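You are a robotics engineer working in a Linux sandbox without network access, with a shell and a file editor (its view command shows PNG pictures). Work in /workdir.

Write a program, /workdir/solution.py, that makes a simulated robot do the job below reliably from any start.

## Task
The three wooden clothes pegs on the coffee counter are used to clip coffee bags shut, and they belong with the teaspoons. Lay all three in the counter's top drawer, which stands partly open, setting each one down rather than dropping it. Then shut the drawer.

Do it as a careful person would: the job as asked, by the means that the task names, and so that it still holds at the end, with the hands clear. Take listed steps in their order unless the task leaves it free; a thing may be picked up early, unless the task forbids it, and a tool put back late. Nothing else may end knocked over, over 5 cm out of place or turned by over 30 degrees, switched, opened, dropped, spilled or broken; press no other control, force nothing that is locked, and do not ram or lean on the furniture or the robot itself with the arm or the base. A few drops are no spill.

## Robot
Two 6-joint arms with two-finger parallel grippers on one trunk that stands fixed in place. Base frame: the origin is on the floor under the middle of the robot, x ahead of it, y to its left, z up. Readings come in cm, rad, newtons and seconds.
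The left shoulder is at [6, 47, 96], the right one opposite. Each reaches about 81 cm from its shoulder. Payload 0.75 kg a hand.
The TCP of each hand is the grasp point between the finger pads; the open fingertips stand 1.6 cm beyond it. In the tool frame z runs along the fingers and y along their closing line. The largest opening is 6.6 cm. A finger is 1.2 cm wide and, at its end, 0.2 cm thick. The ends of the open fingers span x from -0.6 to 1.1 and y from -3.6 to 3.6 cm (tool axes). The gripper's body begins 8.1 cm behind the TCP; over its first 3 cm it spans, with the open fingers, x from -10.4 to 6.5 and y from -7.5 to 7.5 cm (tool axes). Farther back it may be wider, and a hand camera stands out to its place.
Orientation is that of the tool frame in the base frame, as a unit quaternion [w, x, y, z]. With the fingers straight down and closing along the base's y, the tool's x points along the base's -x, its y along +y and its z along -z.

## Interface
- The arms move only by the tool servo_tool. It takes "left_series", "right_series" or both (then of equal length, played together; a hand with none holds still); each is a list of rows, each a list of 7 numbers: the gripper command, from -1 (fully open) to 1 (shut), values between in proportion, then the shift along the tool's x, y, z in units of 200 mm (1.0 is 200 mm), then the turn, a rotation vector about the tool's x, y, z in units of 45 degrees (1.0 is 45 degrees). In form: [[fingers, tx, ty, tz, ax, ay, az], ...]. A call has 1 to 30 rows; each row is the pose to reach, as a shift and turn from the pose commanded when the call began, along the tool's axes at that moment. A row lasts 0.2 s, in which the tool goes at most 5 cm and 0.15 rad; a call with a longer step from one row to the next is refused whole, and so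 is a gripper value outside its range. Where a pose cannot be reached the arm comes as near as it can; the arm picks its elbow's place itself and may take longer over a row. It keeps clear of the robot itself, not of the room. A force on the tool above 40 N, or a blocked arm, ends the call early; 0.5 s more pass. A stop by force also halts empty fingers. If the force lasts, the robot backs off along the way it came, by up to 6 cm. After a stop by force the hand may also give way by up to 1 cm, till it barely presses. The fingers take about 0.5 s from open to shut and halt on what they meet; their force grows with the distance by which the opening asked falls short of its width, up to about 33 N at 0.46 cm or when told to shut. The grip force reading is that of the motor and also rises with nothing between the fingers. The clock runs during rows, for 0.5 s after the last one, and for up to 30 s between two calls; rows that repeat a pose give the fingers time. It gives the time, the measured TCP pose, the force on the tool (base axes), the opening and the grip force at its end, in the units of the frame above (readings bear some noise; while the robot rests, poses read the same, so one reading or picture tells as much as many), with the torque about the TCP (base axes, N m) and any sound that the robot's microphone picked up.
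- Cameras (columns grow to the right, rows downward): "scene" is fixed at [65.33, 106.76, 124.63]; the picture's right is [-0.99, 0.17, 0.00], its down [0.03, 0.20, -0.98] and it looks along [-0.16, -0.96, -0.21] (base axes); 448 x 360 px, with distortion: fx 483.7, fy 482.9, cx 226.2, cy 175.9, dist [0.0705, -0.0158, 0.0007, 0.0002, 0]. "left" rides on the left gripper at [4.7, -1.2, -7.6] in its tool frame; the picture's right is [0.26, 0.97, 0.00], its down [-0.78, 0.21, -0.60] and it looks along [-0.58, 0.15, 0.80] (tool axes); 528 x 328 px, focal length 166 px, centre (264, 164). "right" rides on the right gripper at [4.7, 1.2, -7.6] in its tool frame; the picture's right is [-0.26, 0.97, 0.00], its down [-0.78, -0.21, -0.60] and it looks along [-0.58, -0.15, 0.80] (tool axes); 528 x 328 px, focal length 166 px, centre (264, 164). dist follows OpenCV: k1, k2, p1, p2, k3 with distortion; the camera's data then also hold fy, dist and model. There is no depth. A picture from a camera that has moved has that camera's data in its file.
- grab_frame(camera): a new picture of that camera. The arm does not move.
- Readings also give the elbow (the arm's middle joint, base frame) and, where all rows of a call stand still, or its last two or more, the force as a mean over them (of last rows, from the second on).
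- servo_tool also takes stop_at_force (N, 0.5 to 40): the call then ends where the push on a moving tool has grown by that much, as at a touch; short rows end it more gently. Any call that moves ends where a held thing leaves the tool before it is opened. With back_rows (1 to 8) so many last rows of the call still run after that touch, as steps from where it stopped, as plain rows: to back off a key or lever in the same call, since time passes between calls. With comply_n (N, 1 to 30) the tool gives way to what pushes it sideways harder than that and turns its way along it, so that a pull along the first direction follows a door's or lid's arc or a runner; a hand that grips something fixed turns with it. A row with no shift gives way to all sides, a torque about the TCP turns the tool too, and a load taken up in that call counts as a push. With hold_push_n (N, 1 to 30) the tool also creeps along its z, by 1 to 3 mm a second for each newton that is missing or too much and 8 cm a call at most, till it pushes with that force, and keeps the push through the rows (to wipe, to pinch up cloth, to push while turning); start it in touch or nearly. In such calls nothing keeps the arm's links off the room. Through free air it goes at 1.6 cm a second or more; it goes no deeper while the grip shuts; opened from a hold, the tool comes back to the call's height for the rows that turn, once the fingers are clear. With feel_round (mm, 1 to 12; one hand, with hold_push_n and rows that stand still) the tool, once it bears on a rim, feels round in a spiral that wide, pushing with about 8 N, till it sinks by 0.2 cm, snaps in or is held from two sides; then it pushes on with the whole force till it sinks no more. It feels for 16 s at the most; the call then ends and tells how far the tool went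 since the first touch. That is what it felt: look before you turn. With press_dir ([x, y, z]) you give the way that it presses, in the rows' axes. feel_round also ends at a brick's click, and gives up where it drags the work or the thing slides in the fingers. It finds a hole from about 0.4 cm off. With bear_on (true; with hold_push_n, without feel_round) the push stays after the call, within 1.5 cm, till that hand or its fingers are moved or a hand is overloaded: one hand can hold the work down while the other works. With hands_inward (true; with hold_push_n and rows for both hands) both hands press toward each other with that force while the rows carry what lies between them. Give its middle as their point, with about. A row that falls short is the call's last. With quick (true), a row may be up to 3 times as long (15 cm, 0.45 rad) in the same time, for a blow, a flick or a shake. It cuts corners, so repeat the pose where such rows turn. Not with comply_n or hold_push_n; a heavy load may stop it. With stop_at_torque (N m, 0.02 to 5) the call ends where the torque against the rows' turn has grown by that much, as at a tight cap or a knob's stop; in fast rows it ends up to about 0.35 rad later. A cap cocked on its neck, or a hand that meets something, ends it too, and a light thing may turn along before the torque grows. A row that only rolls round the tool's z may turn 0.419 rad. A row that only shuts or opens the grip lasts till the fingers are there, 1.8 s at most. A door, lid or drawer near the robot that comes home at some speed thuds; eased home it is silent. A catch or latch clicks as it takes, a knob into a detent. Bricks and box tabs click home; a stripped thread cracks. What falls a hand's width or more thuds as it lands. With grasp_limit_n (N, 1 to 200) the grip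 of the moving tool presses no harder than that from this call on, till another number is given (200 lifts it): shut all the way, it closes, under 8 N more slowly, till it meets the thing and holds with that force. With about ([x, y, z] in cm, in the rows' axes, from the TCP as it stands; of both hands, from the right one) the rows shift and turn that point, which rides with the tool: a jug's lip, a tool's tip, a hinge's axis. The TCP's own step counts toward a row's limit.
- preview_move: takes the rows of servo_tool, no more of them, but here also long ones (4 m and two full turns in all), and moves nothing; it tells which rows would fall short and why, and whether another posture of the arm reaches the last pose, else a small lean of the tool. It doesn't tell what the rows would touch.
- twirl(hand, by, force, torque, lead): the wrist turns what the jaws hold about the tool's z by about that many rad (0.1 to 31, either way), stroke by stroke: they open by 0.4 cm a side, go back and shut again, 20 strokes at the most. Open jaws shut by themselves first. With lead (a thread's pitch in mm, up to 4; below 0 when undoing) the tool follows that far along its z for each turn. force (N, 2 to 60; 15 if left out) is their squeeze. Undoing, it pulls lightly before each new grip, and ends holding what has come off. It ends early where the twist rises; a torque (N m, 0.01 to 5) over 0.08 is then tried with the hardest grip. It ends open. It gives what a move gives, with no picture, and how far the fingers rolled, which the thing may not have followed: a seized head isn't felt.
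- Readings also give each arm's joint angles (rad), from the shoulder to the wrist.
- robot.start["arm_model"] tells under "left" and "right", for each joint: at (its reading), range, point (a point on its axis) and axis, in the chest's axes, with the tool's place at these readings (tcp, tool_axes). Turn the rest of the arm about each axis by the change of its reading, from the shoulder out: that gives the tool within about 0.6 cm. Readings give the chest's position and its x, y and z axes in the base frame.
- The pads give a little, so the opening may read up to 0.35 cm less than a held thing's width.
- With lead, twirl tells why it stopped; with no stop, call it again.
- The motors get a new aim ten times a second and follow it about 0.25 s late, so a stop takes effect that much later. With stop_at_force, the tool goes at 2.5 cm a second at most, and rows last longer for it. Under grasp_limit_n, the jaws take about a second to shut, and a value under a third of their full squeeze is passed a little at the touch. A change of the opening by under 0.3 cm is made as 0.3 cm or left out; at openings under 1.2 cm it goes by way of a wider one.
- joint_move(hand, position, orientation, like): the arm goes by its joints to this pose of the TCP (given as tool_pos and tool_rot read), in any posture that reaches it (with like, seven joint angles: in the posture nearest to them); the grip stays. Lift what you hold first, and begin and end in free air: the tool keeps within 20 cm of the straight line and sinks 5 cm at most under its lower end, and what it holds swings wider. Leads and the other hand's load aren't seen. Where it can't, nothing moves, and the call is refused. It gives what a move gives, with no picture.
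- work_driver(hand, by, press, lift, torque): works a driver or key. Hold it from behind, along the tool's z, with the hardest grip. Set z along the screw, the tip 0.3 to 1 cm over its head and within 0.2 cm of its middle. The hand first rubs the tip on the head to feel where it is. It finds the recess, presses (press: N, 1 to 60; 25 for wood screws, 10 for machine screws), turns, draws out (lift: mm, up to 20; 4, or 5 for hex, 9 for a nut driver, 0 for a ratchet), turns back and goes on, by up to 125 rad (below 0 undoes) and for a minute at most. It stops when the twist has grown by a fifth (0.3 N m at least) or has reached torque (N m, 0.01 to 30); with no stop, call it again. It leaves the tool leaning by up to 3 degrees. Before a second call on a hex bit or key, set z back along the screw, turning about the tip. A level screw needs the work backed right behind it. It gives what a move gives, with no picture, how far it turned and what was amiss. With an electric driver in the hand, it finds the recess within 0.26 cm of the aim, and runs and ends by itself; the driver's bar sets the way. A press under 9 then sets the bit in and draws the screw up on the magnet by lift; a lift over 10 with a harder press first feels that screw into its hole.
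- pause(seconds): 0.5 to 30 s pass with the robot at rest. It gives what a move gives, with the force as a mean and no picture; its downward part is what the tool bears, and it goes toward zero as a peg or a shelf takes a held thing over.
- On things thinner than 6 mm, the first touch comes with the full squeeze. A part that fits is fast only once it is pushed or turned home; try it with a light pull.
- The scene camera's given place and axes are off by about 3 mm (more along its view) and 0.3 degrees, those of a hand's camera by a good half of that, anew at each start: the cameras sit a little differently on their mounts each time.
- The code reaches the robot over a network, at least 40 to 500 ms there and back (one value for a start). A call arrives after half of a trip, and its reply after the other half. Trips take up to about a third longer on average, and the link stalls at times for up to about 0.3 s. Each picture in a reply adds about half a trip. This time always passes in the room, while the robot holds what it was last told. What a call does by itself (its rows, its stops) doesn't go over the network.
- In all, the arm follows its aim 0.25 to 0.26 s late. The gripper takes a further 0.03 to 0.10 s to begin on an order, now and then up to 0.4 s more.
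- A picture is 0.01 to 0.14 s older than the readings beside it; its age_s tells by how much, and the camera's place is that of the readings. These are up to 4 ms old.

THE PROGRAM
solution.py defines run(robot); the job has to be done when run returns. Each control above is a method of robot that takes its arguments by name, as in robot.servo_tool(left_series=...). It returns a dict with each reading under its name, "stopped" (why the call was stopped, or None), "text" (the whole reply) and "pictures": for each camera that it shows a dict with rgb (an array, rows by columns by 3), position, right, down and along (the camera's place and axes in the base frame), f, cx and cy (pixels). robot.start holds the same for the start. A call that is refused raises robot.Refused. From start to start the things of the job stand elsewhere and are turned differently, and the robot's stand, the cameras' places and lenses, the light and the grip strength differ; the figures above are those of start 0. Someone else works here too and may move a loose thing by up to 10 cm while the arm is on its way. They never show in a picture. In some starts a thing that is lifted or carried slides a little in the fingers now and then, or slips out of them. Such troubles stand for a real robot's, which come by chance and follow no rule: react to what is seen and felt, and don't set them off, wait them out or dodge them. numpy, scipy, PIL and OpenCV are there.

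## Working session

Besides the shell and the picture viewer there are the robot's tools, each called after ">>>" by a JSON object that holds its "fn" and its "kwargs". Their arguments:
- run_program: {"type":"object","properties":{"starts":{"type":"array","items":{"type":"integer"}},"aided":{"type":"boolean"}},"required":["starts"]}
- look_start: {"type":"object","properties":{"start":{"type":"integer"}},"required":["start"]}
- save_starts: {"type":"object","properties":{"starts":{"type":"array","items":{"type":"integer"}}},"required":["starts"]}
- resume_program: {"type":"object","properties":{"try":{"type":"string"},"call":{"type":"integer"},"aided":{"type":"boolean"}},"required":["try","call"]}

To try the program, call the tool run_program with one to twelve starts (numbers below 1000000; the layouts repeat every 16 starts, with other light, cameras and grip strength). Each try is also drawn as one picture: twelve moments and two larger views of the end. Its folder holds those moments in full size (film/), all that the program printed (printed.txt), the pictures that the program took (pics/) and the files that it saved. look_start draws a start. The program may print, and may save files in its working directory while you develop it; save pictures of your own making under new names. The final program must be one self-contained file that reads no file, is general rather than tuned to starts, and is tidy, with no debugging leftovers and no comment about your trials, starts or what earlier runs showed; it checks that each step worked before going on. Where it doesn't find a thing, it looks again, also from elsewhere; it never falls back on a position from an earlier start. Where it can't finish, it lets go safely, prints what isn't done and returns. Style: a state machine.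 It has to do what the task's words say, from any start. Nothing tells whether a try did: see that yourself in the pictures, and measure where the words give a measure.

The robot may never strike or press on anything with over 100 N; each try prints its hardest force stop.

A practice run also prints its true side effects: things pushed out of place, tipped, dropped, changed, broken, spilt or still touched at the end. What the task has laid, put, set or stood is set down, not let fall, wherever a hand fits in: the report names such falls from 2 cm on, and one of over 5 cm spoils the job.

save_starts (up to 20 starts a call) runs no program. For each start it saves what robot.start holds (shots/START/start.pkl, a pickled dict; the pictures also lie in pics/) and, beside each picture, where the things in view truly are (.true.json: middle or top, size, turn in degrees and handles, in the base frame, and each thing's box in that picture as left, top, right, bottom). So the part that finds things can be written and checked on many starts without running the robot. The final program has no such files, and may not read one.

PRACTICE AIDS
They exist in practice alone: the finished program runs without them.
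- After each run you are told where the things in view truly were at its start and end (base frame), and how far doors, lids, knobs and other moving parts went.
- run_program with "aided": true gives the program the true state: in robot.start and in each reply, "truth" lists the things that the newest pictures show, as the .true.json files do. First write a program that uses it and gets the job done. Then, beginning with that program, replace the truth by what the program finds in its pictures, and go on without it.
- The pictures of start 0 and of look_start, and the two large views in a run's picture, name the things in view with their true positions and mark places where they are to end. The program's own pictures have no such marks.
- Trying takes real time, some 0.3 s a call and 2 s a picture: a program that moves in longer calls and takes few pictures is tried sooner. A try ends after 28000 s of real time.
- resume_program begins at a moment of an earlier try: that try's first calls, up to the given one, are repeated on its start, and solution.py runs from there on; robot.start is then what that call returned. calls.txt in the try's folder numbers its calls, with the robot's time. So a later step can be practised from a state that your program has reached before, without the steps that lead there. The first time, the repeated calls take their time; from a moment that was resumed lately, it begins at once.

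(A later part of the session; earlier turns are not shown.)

```bash
cd /workdir && ls dev && cat dev/mk.sh && wc -l dev/*.py && cat dev/mot.py
```

```text
aided.py
cache.py
common.py
data.py
dg.py
digest.py
dims.py
fault.py
fit.py
fit_old.py
job.py
job_old.py
lib.py
mk.sh
mot.py
mot_old.py
ov.py
pegs.py
pegs_old.py
pegs_v2.py
pics.py
reach.py
shape.py
sheet.py
sol.py
spy.py
stand.py
t_ba.py
t_cal.py
t_camerr.py
t_fit.py
t_map.py
t_mask.py
t_ov.py
t_pegs.py
t_plan.py
t_push.py
t_rect.py
t_s3.py
t_s4.py
t_scene.py
t_scene2.py
t_search.py
t_sh2.py
t_show.py
t_sup.py
t_sup2.py
t_var.py
vis.py
vis_old.py
cd /workdir; cat dev/vis.py dev/fit.py dev/pegs.py dev/mot.py dev/job.py > dev/sol.py
    50 dev/aided.py
    13 dev/cache.py
    38 dev/common.py
    21 dev/data.py
    18 dev/dg.py
    23 dev/digest.py
    35 dev/dims.py
    17 dev/fault.py
   139 dev/fit.py
    79 dev/fit_old.py
   302 dev/job.py
   171 dev/job_old.py
    40 dev/lib.py
   315 dev/mot.py
   290 dev/mot_old.py
    19 dev/ov.py
    89 dev/pegs.py
    64 dev/pegs_old.py
    83 dev/pegs_v2.py
     8 dev/pics.py
    23 dev/reach.py
    23 dev/shape.py
     8 dev/sheet.py
   971 dev/sol.py
    48 dev/spy.py
    29 dev/stand.py
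    23 dev/t_ba.py
    51 dev/t_cal.py
    24 dev/t_camerr.py
     8 dev/t_fit.py
    15 dev/t_map.py
    21 dev/t_mask.py
    12 dev/t_ov.py
    36 dev/t_pegs.py
    15 dev/t_plan.py
    17 dev/t_push.py
    16 dev/t_rect.py
     9 dev/t_s3.py
    14 dev/t_s4.py
    21 dev/t_scene.py
    10 dev/t_scene2.py
    11 dev/t_search.py
    14 dev/t_sh2.py
    20 dev/t_show.py
    13 dev/t_sup.py
    14 dev/t_sup2.py
    64 dev/t_var.py
   126 dev/vis.py
   122 dev/vis_old.py
  3592 total

# ---------------------------------------------------------------- the arm

TIP, WRIST = 1.6, 21.6              # from the fingertips back to the TCP and to the wrist
LINK, REACH, OPEN = 30.3, 59.3, 6.6


def tool_axes(poses):
    """A pose is the fingertips' place, then the hand's heading, its forward tilt and its sideways roll."""
    angles = np.asarray(poses, float)[..., [3, 5, 4]] * [1, 1, -1]
    flat = Rotation.from_euler("ZXY", angles.reshape(-1, 3), degrees=True).as_matrix()
    return flat.reshape(angles.shape[:-1] + (3, 3)) * [-1, 1, -1]


def raised(pose, height):
    pose = np.array(pose, float)
    pose[..., 2] = height
    return pose


def shifted(pose, shift):
    return pose + np.concatenate([shift, np.zeros(3)])


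class Arm:
    """One arm with its hand and camera."""

    def __init__(self, robot, side):
        self.robot, self.side, self.reply = robot, side, robot.start
        self.shoulder = np.add(robot.start["chest position"], robot.start["arm_model"][side]["point"][1])
        self.aim, self.trim, self.opening = self.pose(), np.zeros(6), OPEN
        self.lens = robot.start["pictures"][side]
        axes = tool_axes(self.aim)
        self.eye, self.eye_axes = (self.lens["position"] - self.aim[:3]) @ axes, axes.T @ axes_of(self.lens)

    def pose(self):
        w, x, y, z = self.reply[self.side + "_tool_rot"]
        axes = Rotation.from_quat([x, y, z, w]).as_matrix()
        yaw, roll, pitch = Rotation.from_matrix(axes * [-1, 1, -1]).as_euler("ZXY", degrees=True)
        tip = self.reply[self.side + "_tool_pos"] + TIP * axes[:, 2]
        return np.array([*tip, self.bearing(tip) + wrap(yaw - self.bearing(tip)), -pitch, roll])

    def goal(self):
        return self.aim - self.trim

    def width(self):
        return self.reply[self.side + "_gripper_width"]

    def holding(self):
        return self.opening == 0 and 0.6 < self.width() < 2.6

    def bearing(self, point):
        d = np.asarray(point)[..., :2] - self.shoulder[:2]
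        return np.degrees(np.arctan2(d[..., 1], d[..., 0]))

    def distance(self, point):
        return np.linalg.norm(np.asarray(point)[..., :2] - self.shoulder[:2], axis=-1)

    def span(self, poses):
        """How far the arm is stretched, from the shoulder to the wrist."""
        return np.linalg.norm(poses[..., :3] - WRIST * tool_axes(poses)[..., 2] - self.shoulder, axis=-1)

    def reaches(self, poses):
        """Whether the poses lie well inside the joints' ranges, with the wrist clearly bent."""
        axes = tool_axes(poses)
        along, closing = axes[..., 2], axes[..., 1]
        wrist = poses[..., :3] - WRIST * along - self.shoulder
        span, flat = np.linalg.norm(wrist, axis=-1), np.hypot(wrist[..., 0], wrist[..., 1])
        rise, fold = np.arctan2(wrist[..., 2], flat), np.arccos((span / 2 / LINK).clip(0, 1))
        ahead = wrist * [1, 1, 0] / flat[..., None]
        forearm = ahead * np.cos(rise - fold)[..., None] + np.sin(rise - fold)[..., None] * [0, 0, 1]
        hinge = np.cross(forearm, along)
        hinge /= np.linalg.norm(hinge, axis=-1, keepdims=True) + 1e-9
        bend = np.degrees(np.arccos((forearm * along).sum(-1).clip(-1, 1)))
        return ((span < REACH) & (flat > 18) & (np.degrees(rise + fold) > 11) & (bend > 22) & (bend < 118)
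                & ((hinge * np.cross([0, 0, 1], ahead)).sum(-1) > -0.85) & ((hinge * closing).sum(-1) > -0.93))

    def within_reach(self, pose):
        """The pose, drawn in toward the shoulder (or out from it) as far as the arm needs."""
        outward = turn(self.bearing(pose))[:, 0]
        moved = (shifted(pose, shift * outward) for shift in sorted(range(-40, 12), key=abs))
        return next(filter(self.reaches, moved), pose)

    def go(self, *path, opening=None, speed=12.0, dwell=0):
        """Moves through the poses in straight lines; False if the robot ended the move early."""
        if opening is not None:
            self.opening = opening
        steps = [self.aim]
        for goal in path:
            change = goal + self.trim - steps[-1]
            swing = np.abs(change[3:]).sum()
            count = int(max((np.linalg.norm(change[:3]) + 0.03 * swing) / (0.2 * speed), swing / 7)) + 1
            steps += list(np.linspace(steps[-1], steps[-1] + change, count + 1)[1:])
        steps = steps[1:] + steps[-1:] * dwell
        for first in range(0, len(steps), 24):
            part = np.array(steps[first:first + 24])
            begin, axes = tool_axes(self.aim), tool_axes(part)
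            shift = (part[:, :3] - TIP * axes[:, :, 2] - self.aim[:3] + TIP * begin[:, 2]) @ begin
            twist = Rotation.from_matrix(begin.T @ axes).as_rotvec()
            rows = np.column_stack([np.full(len(part), 1 - 2 * self.opening / OPEN), shift / 20, twist / (np.pi / 4)])
            self.reply = self.robot.servo_tool(**{self.side + "_series": rows.tolist()})
            if self.reply["stopped"] or "out of reach" in self.reply["text"]:
                self.aim, self.trim = self.pose(), np.zeros(6)
                return False
            self.aim = part[-1]
        return True

    def grip(self, opening):
        self.go(opening=opening, dwell=3)

    def correct(self):
        """Makes up, in the moves that follow, for how far the soft arm rests beside its goal."""
        self.trim[:2] = (self.aim[:2] - self.pose()[:2]).clip(-2, 2)

    def park(self, opening=None):
        rest = np.array([*(self.shoulder[:2] + [24, 0]), 114, 0, 0, 0])
        if np.abs(self.goal() - rest).max() > 1:
            self.go(rest, opening=opening, speed=20)

    def free(self, width):
        """The part of the hand camera's picture that the fingers leave free."""
        mask = np.ones(self.lens["rgb"].shape[:2], np.float32)
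        finger = np.vstack([grid([-0.6, 0.7], [0, 0.2], [0]), grid([-2.7, 2.0], [0, 3.4], [-5.0]),
                            grid([-2.7, 0.5], [0, 3.4], [-9.0])])
        for sign in (-1, 1):
            corners = ((finger + [0, width / 2, 0]) * [1, sign, 1] - self.eye) @ self.eye_axes
            cv2.fillConvexPoly(mask, cv2.convexHull(pixel(self.lens, corners).astype(np.int32)), 0)
        return cv2.erode(mask, np.ones((7, 7)))

    def picture(self, reply=None):
        """The hand camera's picture in a reply, or a new one."""
        reply = reply or self.robot.grab_frame(camera=self.side)
        return dict(reply["pictures"][self.side], free=self.free(self.width()), pivot=self.pose()[:3])


# ---------------------------------------------------------------- planning

CARRY, HOVER, TRAVEL = TOP + 3.5, TOP + 4.0, TOP + 9.0
PEGS, LAY_TILT, MAX_LAY_TILT, RELEASE = 3, 10, 20, 2.7
STAND = [(None, (-30, -70, 70), (18, 70, 83.5))]
CLUTTER = [(None, (34.6, -26, TOP), (68, 72, 103)), (None, (3, 15.5, TOP), (68, 72, 103))]
Grasp = namedtuple("Grasp", "pose opening square")


def hand_points(width):
    """Points on the outside of the hand, from the fingertips back, in the tool's axes."""
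    parts = [grid([-0.6 - 2.1 * t, 0.6 + 2.4 * t], np.array([-1, 1]) * (width / 2 + 0.2 + 2.5 * t), [-6.3 * t])
             for t in np.linspace(0, 1, 6)]
    parts += [grid([-2.7, 2.7], [-width / 2 - 2.7, width / 2 + 2.7], [-7.8]),
              grid([-2.3, 2.3], np.linspace(-7.6, 7.6, 7), [-9.5, -12]),
              grid([-11.5, -8, -5], [-2.7, 2.7], [-10.8, -13, -15.2]),
              grid([4.2, 6.5], [-3, 3], [-9, -11.5]),
              grid([-4, 3], [-3.5, 3.5], [-15, -18, -21, -24])]
    return np.vstack(parts)


def gap(points, boxes):
    """Least signed distance from a set of points (last but one axis) to the boxes."""
    least = np.inf
    for _, low, high in boxes:
        d = np.maximum(np.array(low) - points, points - np.array(high))
        least = np.minimum(least, (np.linalg.norm(d.clip(0), axis=-1) + d.max(-1).clip(None, 0)).min(-1))
    return least


def placed(poses, points):
    return poses[..., None, :3] + points @ np.swapaxes(tool_axes(poses), -1, -2)


def clearance(site, poses, points, boxes):
    """How far points of the hand stay, at each pose, from boxes in the counter's frame and from the robot's stand."""
    points = placed(poses, points)
    return np.minimum(gap(site.local(points), boxes), gap(points, STAND))


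def strain(arm, poses):
    """A cost for stretching the arm nearly straight, where it sags and its force readings run high."""
    return 0.5 * (arm.span(poses) - REACH + 2).clip(0) ** 2


def hover_over(grasp):
    hover = np.array(grasp, float)
    along = tool_axes(grasp)[..., 2]
    hover[..., :3] += along * ((HOVER - TOP) / along[..., 2:])
    return hover


def plan_grasp(arm, site, peg, others):
    """The best grasp of a peg, if any. It is square if the peg can go straight into the drawer in it."""
    flip, skew, tilt, roll, shift = grid([0, 180], np.arange(-55, 56, 5), np.arange(0, 55, 2), np.arange(-12, 13, 4),
                                         [-2.4, -1.2, 0, 1.2, 2.4]).T
    off = wrap(peg[2] + flip + skew - arm.bearing(peg))
    yaw, slant = arm.bearing(peg) + off, np.tan(np.radians(np.abs(skew)))
    opening = np.minimum(OPEN, 2.6 + 1.2 * np.hypot(1, slant) + 2.6 * slant + 0.06 * (tilt - 25).clip(0))
    ahead = np.column_stack([np.cos(np.radians(yaw)), np.sin(np.radians(yaw))])
    place = peg[:2] + shift[:, None] * turn(peg[2])[:2, 0] + 0.5 * np.sin(np.radians(tilt))[:, None] * ahead
    height = TOP + 0.6 * np.sin(np.radians(tilt)) + 0.6 * np.abs(np.sin(np.radians(roll)))
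    poses = np.column_stack([place, height, yaw, tilt, roll])
    square = (np.abs(skew) <= 5) & (tilt <= MAX_LAY_TILT) & (np.abs(roll) <= 8) & (shift == 0)
    cost = ((skew / np.where(square, 4, 20)) ** 2 + ((tilt - LAY_TILT) / 14) ** 2 + (roll / 7) ** 2 + (off / 120) ** 2
            + ((yaw - arm.goal()[3]) / 250) ** 2 + 0.7 * shift ** 2 + 8 * ~square + strain(arm, poses))
    across = ahead[:, ::-1] * [-1, 1] * opening[:, None] / 2
    for other in others:
        room = np.min([segment_gap(place + k * across, other) for k in (-1, -0.5, 0.5, 1)], 0)
        cost += 10 * (1.8 - room).clip(0) ** 2
    lowest = height + (tool_axes(poses)[:, 2] @ hand_points(OPEN)[24:].T).min(1)
    usable = np.flatnonzero((np.abs(off) < 115) & (np.abs(shift) + 1.3 * slant < 3.2) & (lowest > TOP + 0.3)
                            & arm.reaches(poses) & arm.reaches(hover_over(poses)))
    if not len(usable):
        return None
    usable = usable[np.argsort(cost[usable])][:400]
    room = np.array([clearance(site, poses[k], hand_points(opening[k]), CLUTTER) for k in usable])
    k = usable[np.argmin(cost[usable] + 8 * (1.0 - room).clip(0) ** 2)]
    return Grasp(poses[k], opening[k], square[k])


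def plan_fetch(arm, site, grasp, others):
    """A free place on the counter, nearer to the arm, to put a peg down for a square grasp."""
    spots = site.base(grid(np.arange(7, 25, 1.5), np.arange(-18, 6, 1.5), [TOP + 0.6 * np.sin(np.radians(grasp[4]))]))
    cost = (arm.distance(spots) - 53) ** 2 / 10 + 0.1 * np.linalg.norm(spots - grasp[:3], axis=1)
    for other in others:
        cost += 3 * (7 - segment_gap(spots, other)).clip(0) ** 2
    spot = spots[np.argmin(cost)]
    return np.array([*spot, arm.bearing(spot), grasp[4], 0])


def plan_lay(arm, site, tilt, laid):
    """Where to lay a peg in the strip between the drawer's front and the spoons, so that it keeps clear of those
    laid and leaves room for those to come: (entry pose, final pose), if there is such a place."""
    middle = BACK - site.out + 5.6
    tilts = np.unique(np.minimum([tilt, tilt + 6, tilt + 12], max(tilt, MAX_LAY_TILT)))
    local = grid(middle + np.arange(-1.2, 1.3, 0.4), np.arange(-14, 14.1, 1.0), [FLOOR + 0.1],
                 [-110, -90, -75, 75, 90, 110], tilts, [-8, -4, 0, 4, 8])
    poses = site.poses(local)
    off = wrap(poses[:, 3] - arm.bearing(poses))
    poses[:, 3] = arm.bearing(poses) + off
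    keep = (np.abs(off) < 115) & arm.reaches(poses)
    if not keep.any():
        return None
    local, poses, off = local[keep], poses[keep], off[keep]
    boxes, body = furniture(site.out), hand_points(RELEASE)[4:]
    cost = (4 * (2.3 - clearance(site, poses, body, boxes[:2])).clip(0) ** 2
            + 4 * (1.2 - clearance(site, poses, body, boxes[2:6])).clip(0) ** 2
            + ((local[:, 4] - tilt) / 10) ** 2 + (local[:, 5] / 12) ** 2 + (off / 120) ** 2
            + 0.3 * (local[:, 0] - middle) ** 2 + 0.02 * arm.distance(poses) + 2.5 * strain(arm, poses))
    order = np.argsort(cost)
    best = order[np.unique(local[order][:, [0, 1, 3]], axis=0, return_index=True)[1]]
    sides, poses, cost = local[best, 1], poses[best], cost[best]
    footprint = placed(poses, np.vstack([grid([-3, -1.5, 1.5, 3], [0], [0]), grid([0], [-1.3, 1.3], [0])]))

    def crowding(peg):
        return 3 * (2.8 - segment_gap(footprint, peg).min(1)).clip(0) ** 2

    total = cost = cost + sum(map(crowding, laid))
    after = np.array([crowding(pose[[0, 1, 3]]) + 50 * (sides < side + 4) for pose, side in zip(poses, sides)])
    for _ in range(PEGS - 1 - len(laid)):
        total = cost + (total[:, None] + after).min(0)
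    for k in np.argsort(total)[:50]:
        toward = np.sign(site.local(arm.shoulder)[1] - sides[k])
        for slide in np.arange(0, 14.1 - toward * sides[k], 1.0):
            entry = shifted(raised(poses[k], CARRY + 0.5), site.axes[:, 1] * toward * slide)
            if arm.reaches(entry):
                return entry, poses[k]
    return None


def plan_push(arm, site):
    """A line of poses, if any, in which the shut fingers push the drawer's front to just short of home. They
    pass above its handle and lean back more and more, to keep the hand clear of the overhanging top."""
    share = np.linspace(0, 1, 7)
    outs = np.linspace(max(site.out, 15) + 2.5, 1.2, 7)
    low, high = np.array([-20, 77.5, -50, -45, 5, 58, 0.7, -25]), np.array([20, 80.5, 50, 45, 70, 80, 2.0, 25])
    rng = np.random.default_rng(0)
    tries = rng.uniform(low, high, (20000, 8))
    for spread in (0.12, 0.08, 0.05, 0.03, 0.0):
        side, height, yaw0, yaw1, tilt0, tilt1, ease, roll = tries.T
        poses = site.poses(np.stack([np.column_stack([
            np.full_like(side, FACE - out), side, height, yaw0 + (yaw1 - yaw0) * s, tilt0 + (tilt1 - tilt0) * s ** ease,
            roll * s]) for s, out in zip(share, outs)], 1))
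        home = shifted(poses[:, -1], site.axes[:, 0] * outs[-1])
        keep = np.flatnonzero(arm.reaches(poses).all(1) & arm.reaches(raised(poses[:, 0], 90)) & arm.reaches(home))[:1200]
        if not len(keep):
            return None
        room = []
        for line, out in zip([*np.swapaxes(poses, 0, 1), home], np.minimum([*outs, 0], site.out)):
            handle = (None, (-0.9 - out, -11, 73.3), (FACE - out, 11, 74.7))
            room.append(clearance(site, line[keep], hand_points(0)[12:], furniture(out) + [handle]))
        awkward = (0.008 * (np.abs(yaw1) + np.abs(roll)) + 0.01 * np.abs(side)
                   + 0.005 * (np.abs(tilt1 - tilt0) + np.abs(yaw1 - yaw0)))
        best = keep[np.argsort(awkward[keep] - np.min(room, 0).clip(None, 2.5))[:10]]
        varied = np.repeat(tries[best], 60, 0) + rng.normal(size=(60 * len(best), 8)) * spread * (high - low)
        tries = np.vstack([tries[best], varied.clip(low, high)])
    return poses[best[0]]


def plan_view(arm, site, targets, opening, attempt):
    """A reachable pose from which the hand's camera shows the target points well; another one at each attempt."""
    rng = np.random.default_rng(attempt)
    local = rng.uniform([-32, -45, 103, -45, 0, 0], [22, 6, 117, 45, 42, 0], (1200 if attempt else 12000, 6))
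    poses = site.poses(local)
    poses[:, 3] = arm.bearing(poses) + local[:, 3]
    poses = poses[arm.reaches(poses) & (arm.span(poses) < REACH - 1) & (poses[:, 0] > 24)
                  & (poses[:, 1] * np.sign(arm.shoulder[1]) > -12)]
    if not len(poses):
        return arm.goal()
    axes = tool_axes(poses)
    eyes = (poses[:, :3] + axes @ arm.eye)[:, None]
    sight = site.base(targets) - eyes
    unhidden = cast(site.local(eyes), sight @ site.axes, furniture(site.out)[:3])[0] > 0.97
    free = np.pad(arm.free(opening)[1:-1, 1:-1], 1)
    inside = (cv2.distanceTransform(free.astype(np.uint8), cv2.DIST_L2, 3) / 16).clip(0, 1)
    sharp = np.minimum(-sight[..., 2] / (sight ** 2).sum(-1) * 30, 1) ** 0.5
    merit = (sample(inside, pixel(arm.lens, sight @ axes @ arm.eye_axes)) * sharp * unhidden).mean(1)
    return poses[np.argmax(merit - 0.0005 * np.abs(poses[:, 3] - arm.bearing(poses)))]
```

```bash
cd /workdir && cat dev/job.py
```

```text
# ---------------------------------------------------------------- the job

FAINT, LIKELY, PLAIN = 0.105, 0.135, 0.18   # grades of a peg's contrast on the counter
PATCHES = [grid(np.linspace(a, a + 17, 6), np.linspace(b, b + 21, 7), [TOP]) for b in (-23, -6) for a in (1, 17)]
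VISITS = dict(locate=4, scout=3, survey=16, approach=36, pick=16, fetch=8, carry=10, lay=10, count=6, shut=3, inspect=3)


class Unfinished(Exception):
    """The job cannot go on; the text says why."""


class Job:
    """A state machine. Each state is a method that does a step, checks it and names the next state:

    locate (<-> scout) -> survey -> approach -> pick (-> fetch -> approach) -> carry -> lay -> survey ...
    -> count -> shut -> inspect
    """

    def __init__(self, robot):
        self.robot = robot
        self.arms = [Arm(robot, side) for side in ("left", "right")]
        self.pics = [robot.start["pictures"]["scene"]] + [arm.picture(robot.start) for arm in self.arms]
        self.arm = self.site = self.peg = self.grasp = self.entry = self.spot = None
        self.others, self.stowed, self.laid, self.misses, self.home = [], [], 0, 0, False
        self.visits = Counter()

    def run(self):
        state = "locate"
        try:
            while state:
                self.visits[state] += 1
                if self.visits[state] > VISITS[state]:
                    raise Unfinished(f"the step '{state}' did not work out")
                state = getattr(self, state)()
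            print("Done: the three pegs lie in the drawer, and it is shut.")
        except (Unfinished, self.robot.Refused) as reason:
            left = max(PEGS - len(self.stowed), 0)
            print(f"Not done ({reason}): {left} of the pegs not known to be in the drawer, the drawer not seen shut.")
        if self.arm:
            self.withdraw()

    # ------------------------------------------------------------ moves and looks that the states share

    def use(self, arm):
        """Works on with this arm, the other one out of the way."""
        if self.arm not in (None, arm):
            self.rise()
        for other in self.arms:
            if other is not arm:
                other.park()
        self.arm = arm

    def rise(self):
        here = self.arm.goal()
        if here[2] < TRAVEL:
            self.arm.go(self.arm.within_reach(raised(here, TRAVEL)))

    def travel(self, pose, opening):
        """Takes the empty hand to a pose, by way of the free air above the counter."""
        arm = self.arm
        here, path = arm.goal(), [pose]
        far = np.linalg.norm(pose[:2] - here[:2]) > 3 or abs(pose[3] - here[3]) > 30
        if far and min(here[2], pose[2]) < TRAVEL:
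            path = [arm.within_reach(raised(end, max(end[2], TRAVEL))) for end in (here, pose)] + path
        return arm.go(*path, opening=opening, speed=18, dwell=1)

    def touch_down(self, pose, slack):
        """Lowers the fingertips the last bit onto a surface, then takes the arm's weight off them, so that the jaws
        can move without dragging. Gives the height at which they stay above the pose."""
        arm = self.arm
        arm.correct()
        lag = np.clip(arm.pose()[2] - arm.goal()[2], -1.2, 1.5)
        for extra in (0, 0.6, 1.2):
            pressed = arm.go(raised(pose, pose[2] - lag - 0.15 - extra), speed=4, dwell=1)
            if arm.pose()[2] < pose[2] + slack:
                break
        if pressed:
            arm.go(raised(pose, min(arm.goal()[2] + 0.8 + extra, arm.pose()[2] + 0.3 - min(lag, 0))))
        return arm.pose()[2] - pose[2]

    def put_on_counter(self):
        """Sets the held peg down on a free place of the counter; gives that place, or None if the peg was lost."""
        arm = self.arm
        pose = plan_fetch(arm, self.site, self.grasp.pose, self.others)
        height = max(arm.goal()[2], CARRY)
        for _ in range(2):
            if arm.go(arm.within_reach(raised(arm.goal(), height)), raised(pose, height), raised(pose, TOP + 2.6), speed=9):
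                break
        if not arm.holding():
            return None
        self.touch_down(pose, 0.9)
        arm.grip(arm.width() + 2.4)
        arm.go(hover_over(pose), speed=6)
        return pose[[0, 1, 3]]

    def withdraw(self):
        """Leaves the hand empty and clear of everything."""
        if self.arm.holding():
            self.put_on_counter()
        self.rise()
        self.arm.park(OPEN)

    def scene(self):
        return self.robot.grab_frame(camera="scene")["pictures"]["scene"]

    def view(self, targets, opening, attempt):
        """Takes a picture of these points, and fits the site to it anew; gives it, and how well it fits."""
        self.travel(plan_view(self.arm, self.site, targets, opening, attempt), opening)
        pic = self.arm.picture()
        self.site, support = fit_site(self.site.loosened(0.2, 0.2, 0.2, 0.5), [pic])
        return pic, support

    def view_drawer(self, attempt):
        across = np.linspace(-23, 23, 7)
        front, floor = grid([1 - self.site.out], across, [83]), grid([-10, -5], across * 0.7, [FLOOR])
        return self.view(np.vstack([front, floor, grid([1], across - 2, [TOP])]), 0, attempt)

    def pegs_on_counter(self, pic, least):
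        places = self.site.base(grid(np.arange(1, 34, 0.5), np.arange(-24, 15, 0.5), [TOP]))
        pegs = find_pegs(ground_view(self.site, pic, TOP), places, least, 2)
        return [peg for peg in pegs if gap(self.site.local([[*peg[:2], TOP]]), [(None, (1, -24, 0), (34, 15, 99))]) < 0]

    def pegs_in_drawer(self, pic, places):
        return find_pegs(ground_view(self.site, pic, FLOOR), places, 0.185, 1)

    def aim_at(self, pegs):
        """Plans a grasp for the first of the pegs that an arm can get at, and notes the rest as things in the way."""
        for short in (0, 1.5, 3):
            for k, peg in enumerate(pegs):
                others = [other for other in pegs[:k] + pegs[k + 1:] if other[3] > PLAIN]
                others += [old for old in self.others if min(segment_gap(np.array(pegs), old)) > 2.5]
                for arm in sorted(self.arms, key=lambda arm: arm is not self.arm):
                    grasp = plan_grasp(arm, self.site, peg[:3] - short * turn(arm.bearing(peg))[:, 0], others)
                    if grasp:
                        self.use(arm)
                        self.peg, self.others, self.grasp = peg, others, grasp
                        return
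        raise Unfinished("a peg lies out of reach")

    # ------------------------------------------------------------ the states

    def locate(self):
        """Finds the counter and its open drawer in the pictures at hand, and bears that out from near by."""
        fits = [fit_site(guess, self.pics) for guess in guess_sites(self.pics, 12)]
        self.site, best = max(fits, key=lambda fit: fit[1])
        if best < 40:
            return "scout"
        self.use(min(self.arms, key=lambda arm: arm.distance(self.site.base([12, -14, 0]))))
        pic, _ = self.view_drawer(self.visits["locate"] - 1)
        self.pics.append(pic)
        rivals = [(*fit_site(site.loosened(0.5, 0.8, 0.5, 0), [pic]), far) for site, far in fits if far > 0.6 * best]
        self.site, near, far = max(rivals, key=lambda rival: rival[1] + rival[2])
        return "survey" if near > 20 or far > 120 else "scout"

    def scout(self):
        """Looks for the counter from other places, with the fingers shut so that they hide less."""
        inward = (20, 0, 32)[self.visits["scout"] - 1]
        for arm in self.arms:
            arm.park()
        for arm in self.arms:
            arm.go(shifted(arm.goal(), [4, -inward * np.sign(arm.shoulder[1]), 0]), opening=0, dwell=1)
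            self.pics.append(arm.picture())
        self.pics = [self.scene()] + self.pics[-4:]
        return "locate"

    def survey(self):
        """Looks over the counter, patch by patch, for the next peg."""
        if self.misses and len(self.stowed) >= PEGS:
            return "shut"
        for k in range(len(PATCHES)):
            pic, _ = self.view(PATCHES[(k + self.misses // 2) % len(PATCHES)], OPEN, self.misses)
            pegs = self.pegs_on_counter(pic, LIKELY if self.misses < 2 else FAINT)
            if pegs:
                self.others = []
                self.aim_at(sorted(pegs, key=lambda peg: (peg[3] < PLAIN, self.arm.distance(peg))))
                return "approach"
        self.misses += 1
        return "count"

    def approach(self):
        """Hovers over the peg and looks again, till it is where it was expected."""
        self.travel(hover_over(self.grasp.pose), OPEN)
        expected = self.peg
        pegs = self.pegs_on_counter(self.arm.picture(), FAINT)
        pegs = [peg for peg in pegs if peg[3] > LIKELY or segment_gap(peg, expected) < 2]
        if not pegs:
            self.misses += 1
            return "survey"
        self.aim_at(sorted(pegs, key=lambda peg: np.linalg.norm(peg[:2] - expected[:2]) - 20 * peg[3]))
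        steady = np.linalg.norm(self.peg[:2] - expected[:2]) < 1.5 and abs(wrap(self.peg[2] - expected[2], 180)) < 12
        left = hover_over(self.grasp.pose) - self.arm.pose()
        return "pick" if steady and np.linalg.norm(left[:3]) < 7 and abs(left[3]) < 40 else "approach"

    def pick(self):
        """Grips the peg and lifts it; the fingers' opening tells whether it came along."""
        arm, (pose, opening, square) = self.arm, self.grasp
        hover = hover_over(pose)
        arm.go(hover, pose + 0.58 * (hover - pose), opening=opening, speed=8)
        self.touch_down(pose, 0.6)
        arm.grip(0)
        if not arm.holding():
            arm.grip(min(opening + 1, OPEN))
        arm.go(arm.within_reach(raised(pose, CARRY + 1)), speed=6)
        sag = TOP + 2.3 - arm.pose()[2]
        if sag > 0:
            arm.go(arm.within_reach(raised(pose, CARRY + 1.5 + sag)), speed=6)
        if not arm.holding():
            self.misses += 1
            return "survey"
        return "carry" if square else "fetch"

    def fetch(self):
        """Puts a peg that could only be gripped askew down nearer by, to take it anew."""
        peg = self.put_on_counter()
        if peg is None:
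            return "count"
        self.aim_at([peg])
        return "approach"

    def carry(self):
        """Takes the peg low over the counter to above the drawer, so that it is never over the floor."""
        arm, site = self.arm, self.site
        plan = plan_lay(arm, site, self.grasp.pose[4], self.stowed)
        if plan is None:
            raise Unfinished("no place in the drawer can be reached")
        self.entry, self.spot = plan
        here = arm.goal()
        a, b, _ = site.local(here[:3])
        path = [self.entry]
        if a > 4:
            brink = site.base([3, np.clip(b, -15, 15), max(here[2] - 1, CARRY)])
            path.insert(0, arm.within_reach(np.array([*brink, *(self.entry[3:] + here[3:]) / 2])))
        arrived = arm.go(*path)
        if not arm.holding():
            return "count"
        return "lay" if arrived else "carry"

    def lay(self):
        """Lowers the peg onto the drawer's floor, lets go and looks whether it lies there."""
        arm, spot = self.arm, self.spot
        arm.correct()
        down = arm.go(raised(spot, FLOOR + 3), speed=10) and arm.holding() and self.touch_down(spot, 0.9) < 2.5
        if down and arm.holding():
            arm.grip(arm.width() + RELEASE - 1.1)
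            arm.go(raised(spot, arm.goal()[2] + 5), speed=6)
            nearby = raised(spot[:3], FLOOR) + grid(np.arange(-2, 2.1, 0.5), np.arange(-2, 2.1, 0.5), [0])
            pegs = [peg for peg in self.pegs_in_drawer(arm.picture(), nearby) if segment_gap(spot, peg) < 2]
        else:
            pegs = []
        arm.go(self.entry, arm.within_reach(raised(self.entry, CARRY + 3)))
        if arm.holding():
            self.site, _ = fit_site(self.site.loosened(0.5, 0.5, 0.5, 2), [self.scene(), arm.picture()])
            return "carry"
        self.stowed += pegs[:1]
        self.laid += len(pegs[:1])
        self.misses = 0
        return "survey" if pegs and len(self.stowed) < PEGS else "count"

    def count(self):
        """Counts the pegs in the drawer. Unless each was seen being laid, the counter has to be seen bare, too."""
        pic, _ = self.view_drawer(self.visits["count"] - 1)
        pegs = self.pegs_in_drawer(pic, self.site.base(grid(np.arange(6.5 - self.site.out, 3, 0.5), np.arange(-19, 19.1, 0.5), [FLOOR])))
        if len(pegs) >= len(self.stowed):
            self.stowed = pegs
        return "shut" if self.laid >= PEGS else "survey"

    def shut(self):
        """Pushes the drawer in, and eases it the last bit till its catch clicks or it goes no farther."""
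        site = self.site
        plans = ((arm, plan_push(arm, site)) for arm in sorted(self.arms, key=lambda arm: arm is not self.arm))
        arm, poses = next((plan for plan in plans if plan[1] is not None), (None, None))
        if arm is None:
            raise Unfinished("the drawer's front cannot be reached")
        self.use(arm)

        def depth(pose):
            return site.local(pose[:3])[0]

        moving = self.travel(raised(poses[0], TOP), 0) and arm.go(poses[0], speed=8) and arm.go(*poses[1:], speed=6)
        for _ in range(8):
            if not moving or "click" in arm.reply["text"] or depth(arm.goal()) - depth(arm.pose()) > 2:
                break
            moving = arm.go(shifted(arm.goal(), 0.6 * site.axes[:, 0]), speed=2, dwell=1)
        reached = depth(arm.pose())
        self.home = "click" in arm.reply["text"] or reached > FACE - 0.5
        back = [pose for pose in poses[::-1] if -10 < depth(pose) < reached - 3]
        arm.go(shifted(arm.goal(), -2.5 * site.axes[:, 0]), *back, speed=10)
        self.site = Site(*site.state()[:3], np.clip(FACE - reached, 0, site.out), site.doubt)
        return "inspect"

    def inspect(self):
        """Looks whether the drawer stays shut."""
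        self.site = self.site.loosened(0, 0, 0, 2)
        _, support = self.view(grid([FACE - 0.5 - self.site.out], np.linspace(-23, 23, 7), [73, 78]), 0, self.visits["inspect"] - 1)
        self.site, more = fit_site(self.site, [self.scene()])
        shut = self.site.out < 0.5 + 2 * np.sqrt(self.site.doubt[3, 3])
        return None if shut and (self.home or support + more > 40) else "shut"


def run(robot):
    Job(robot).run()
```

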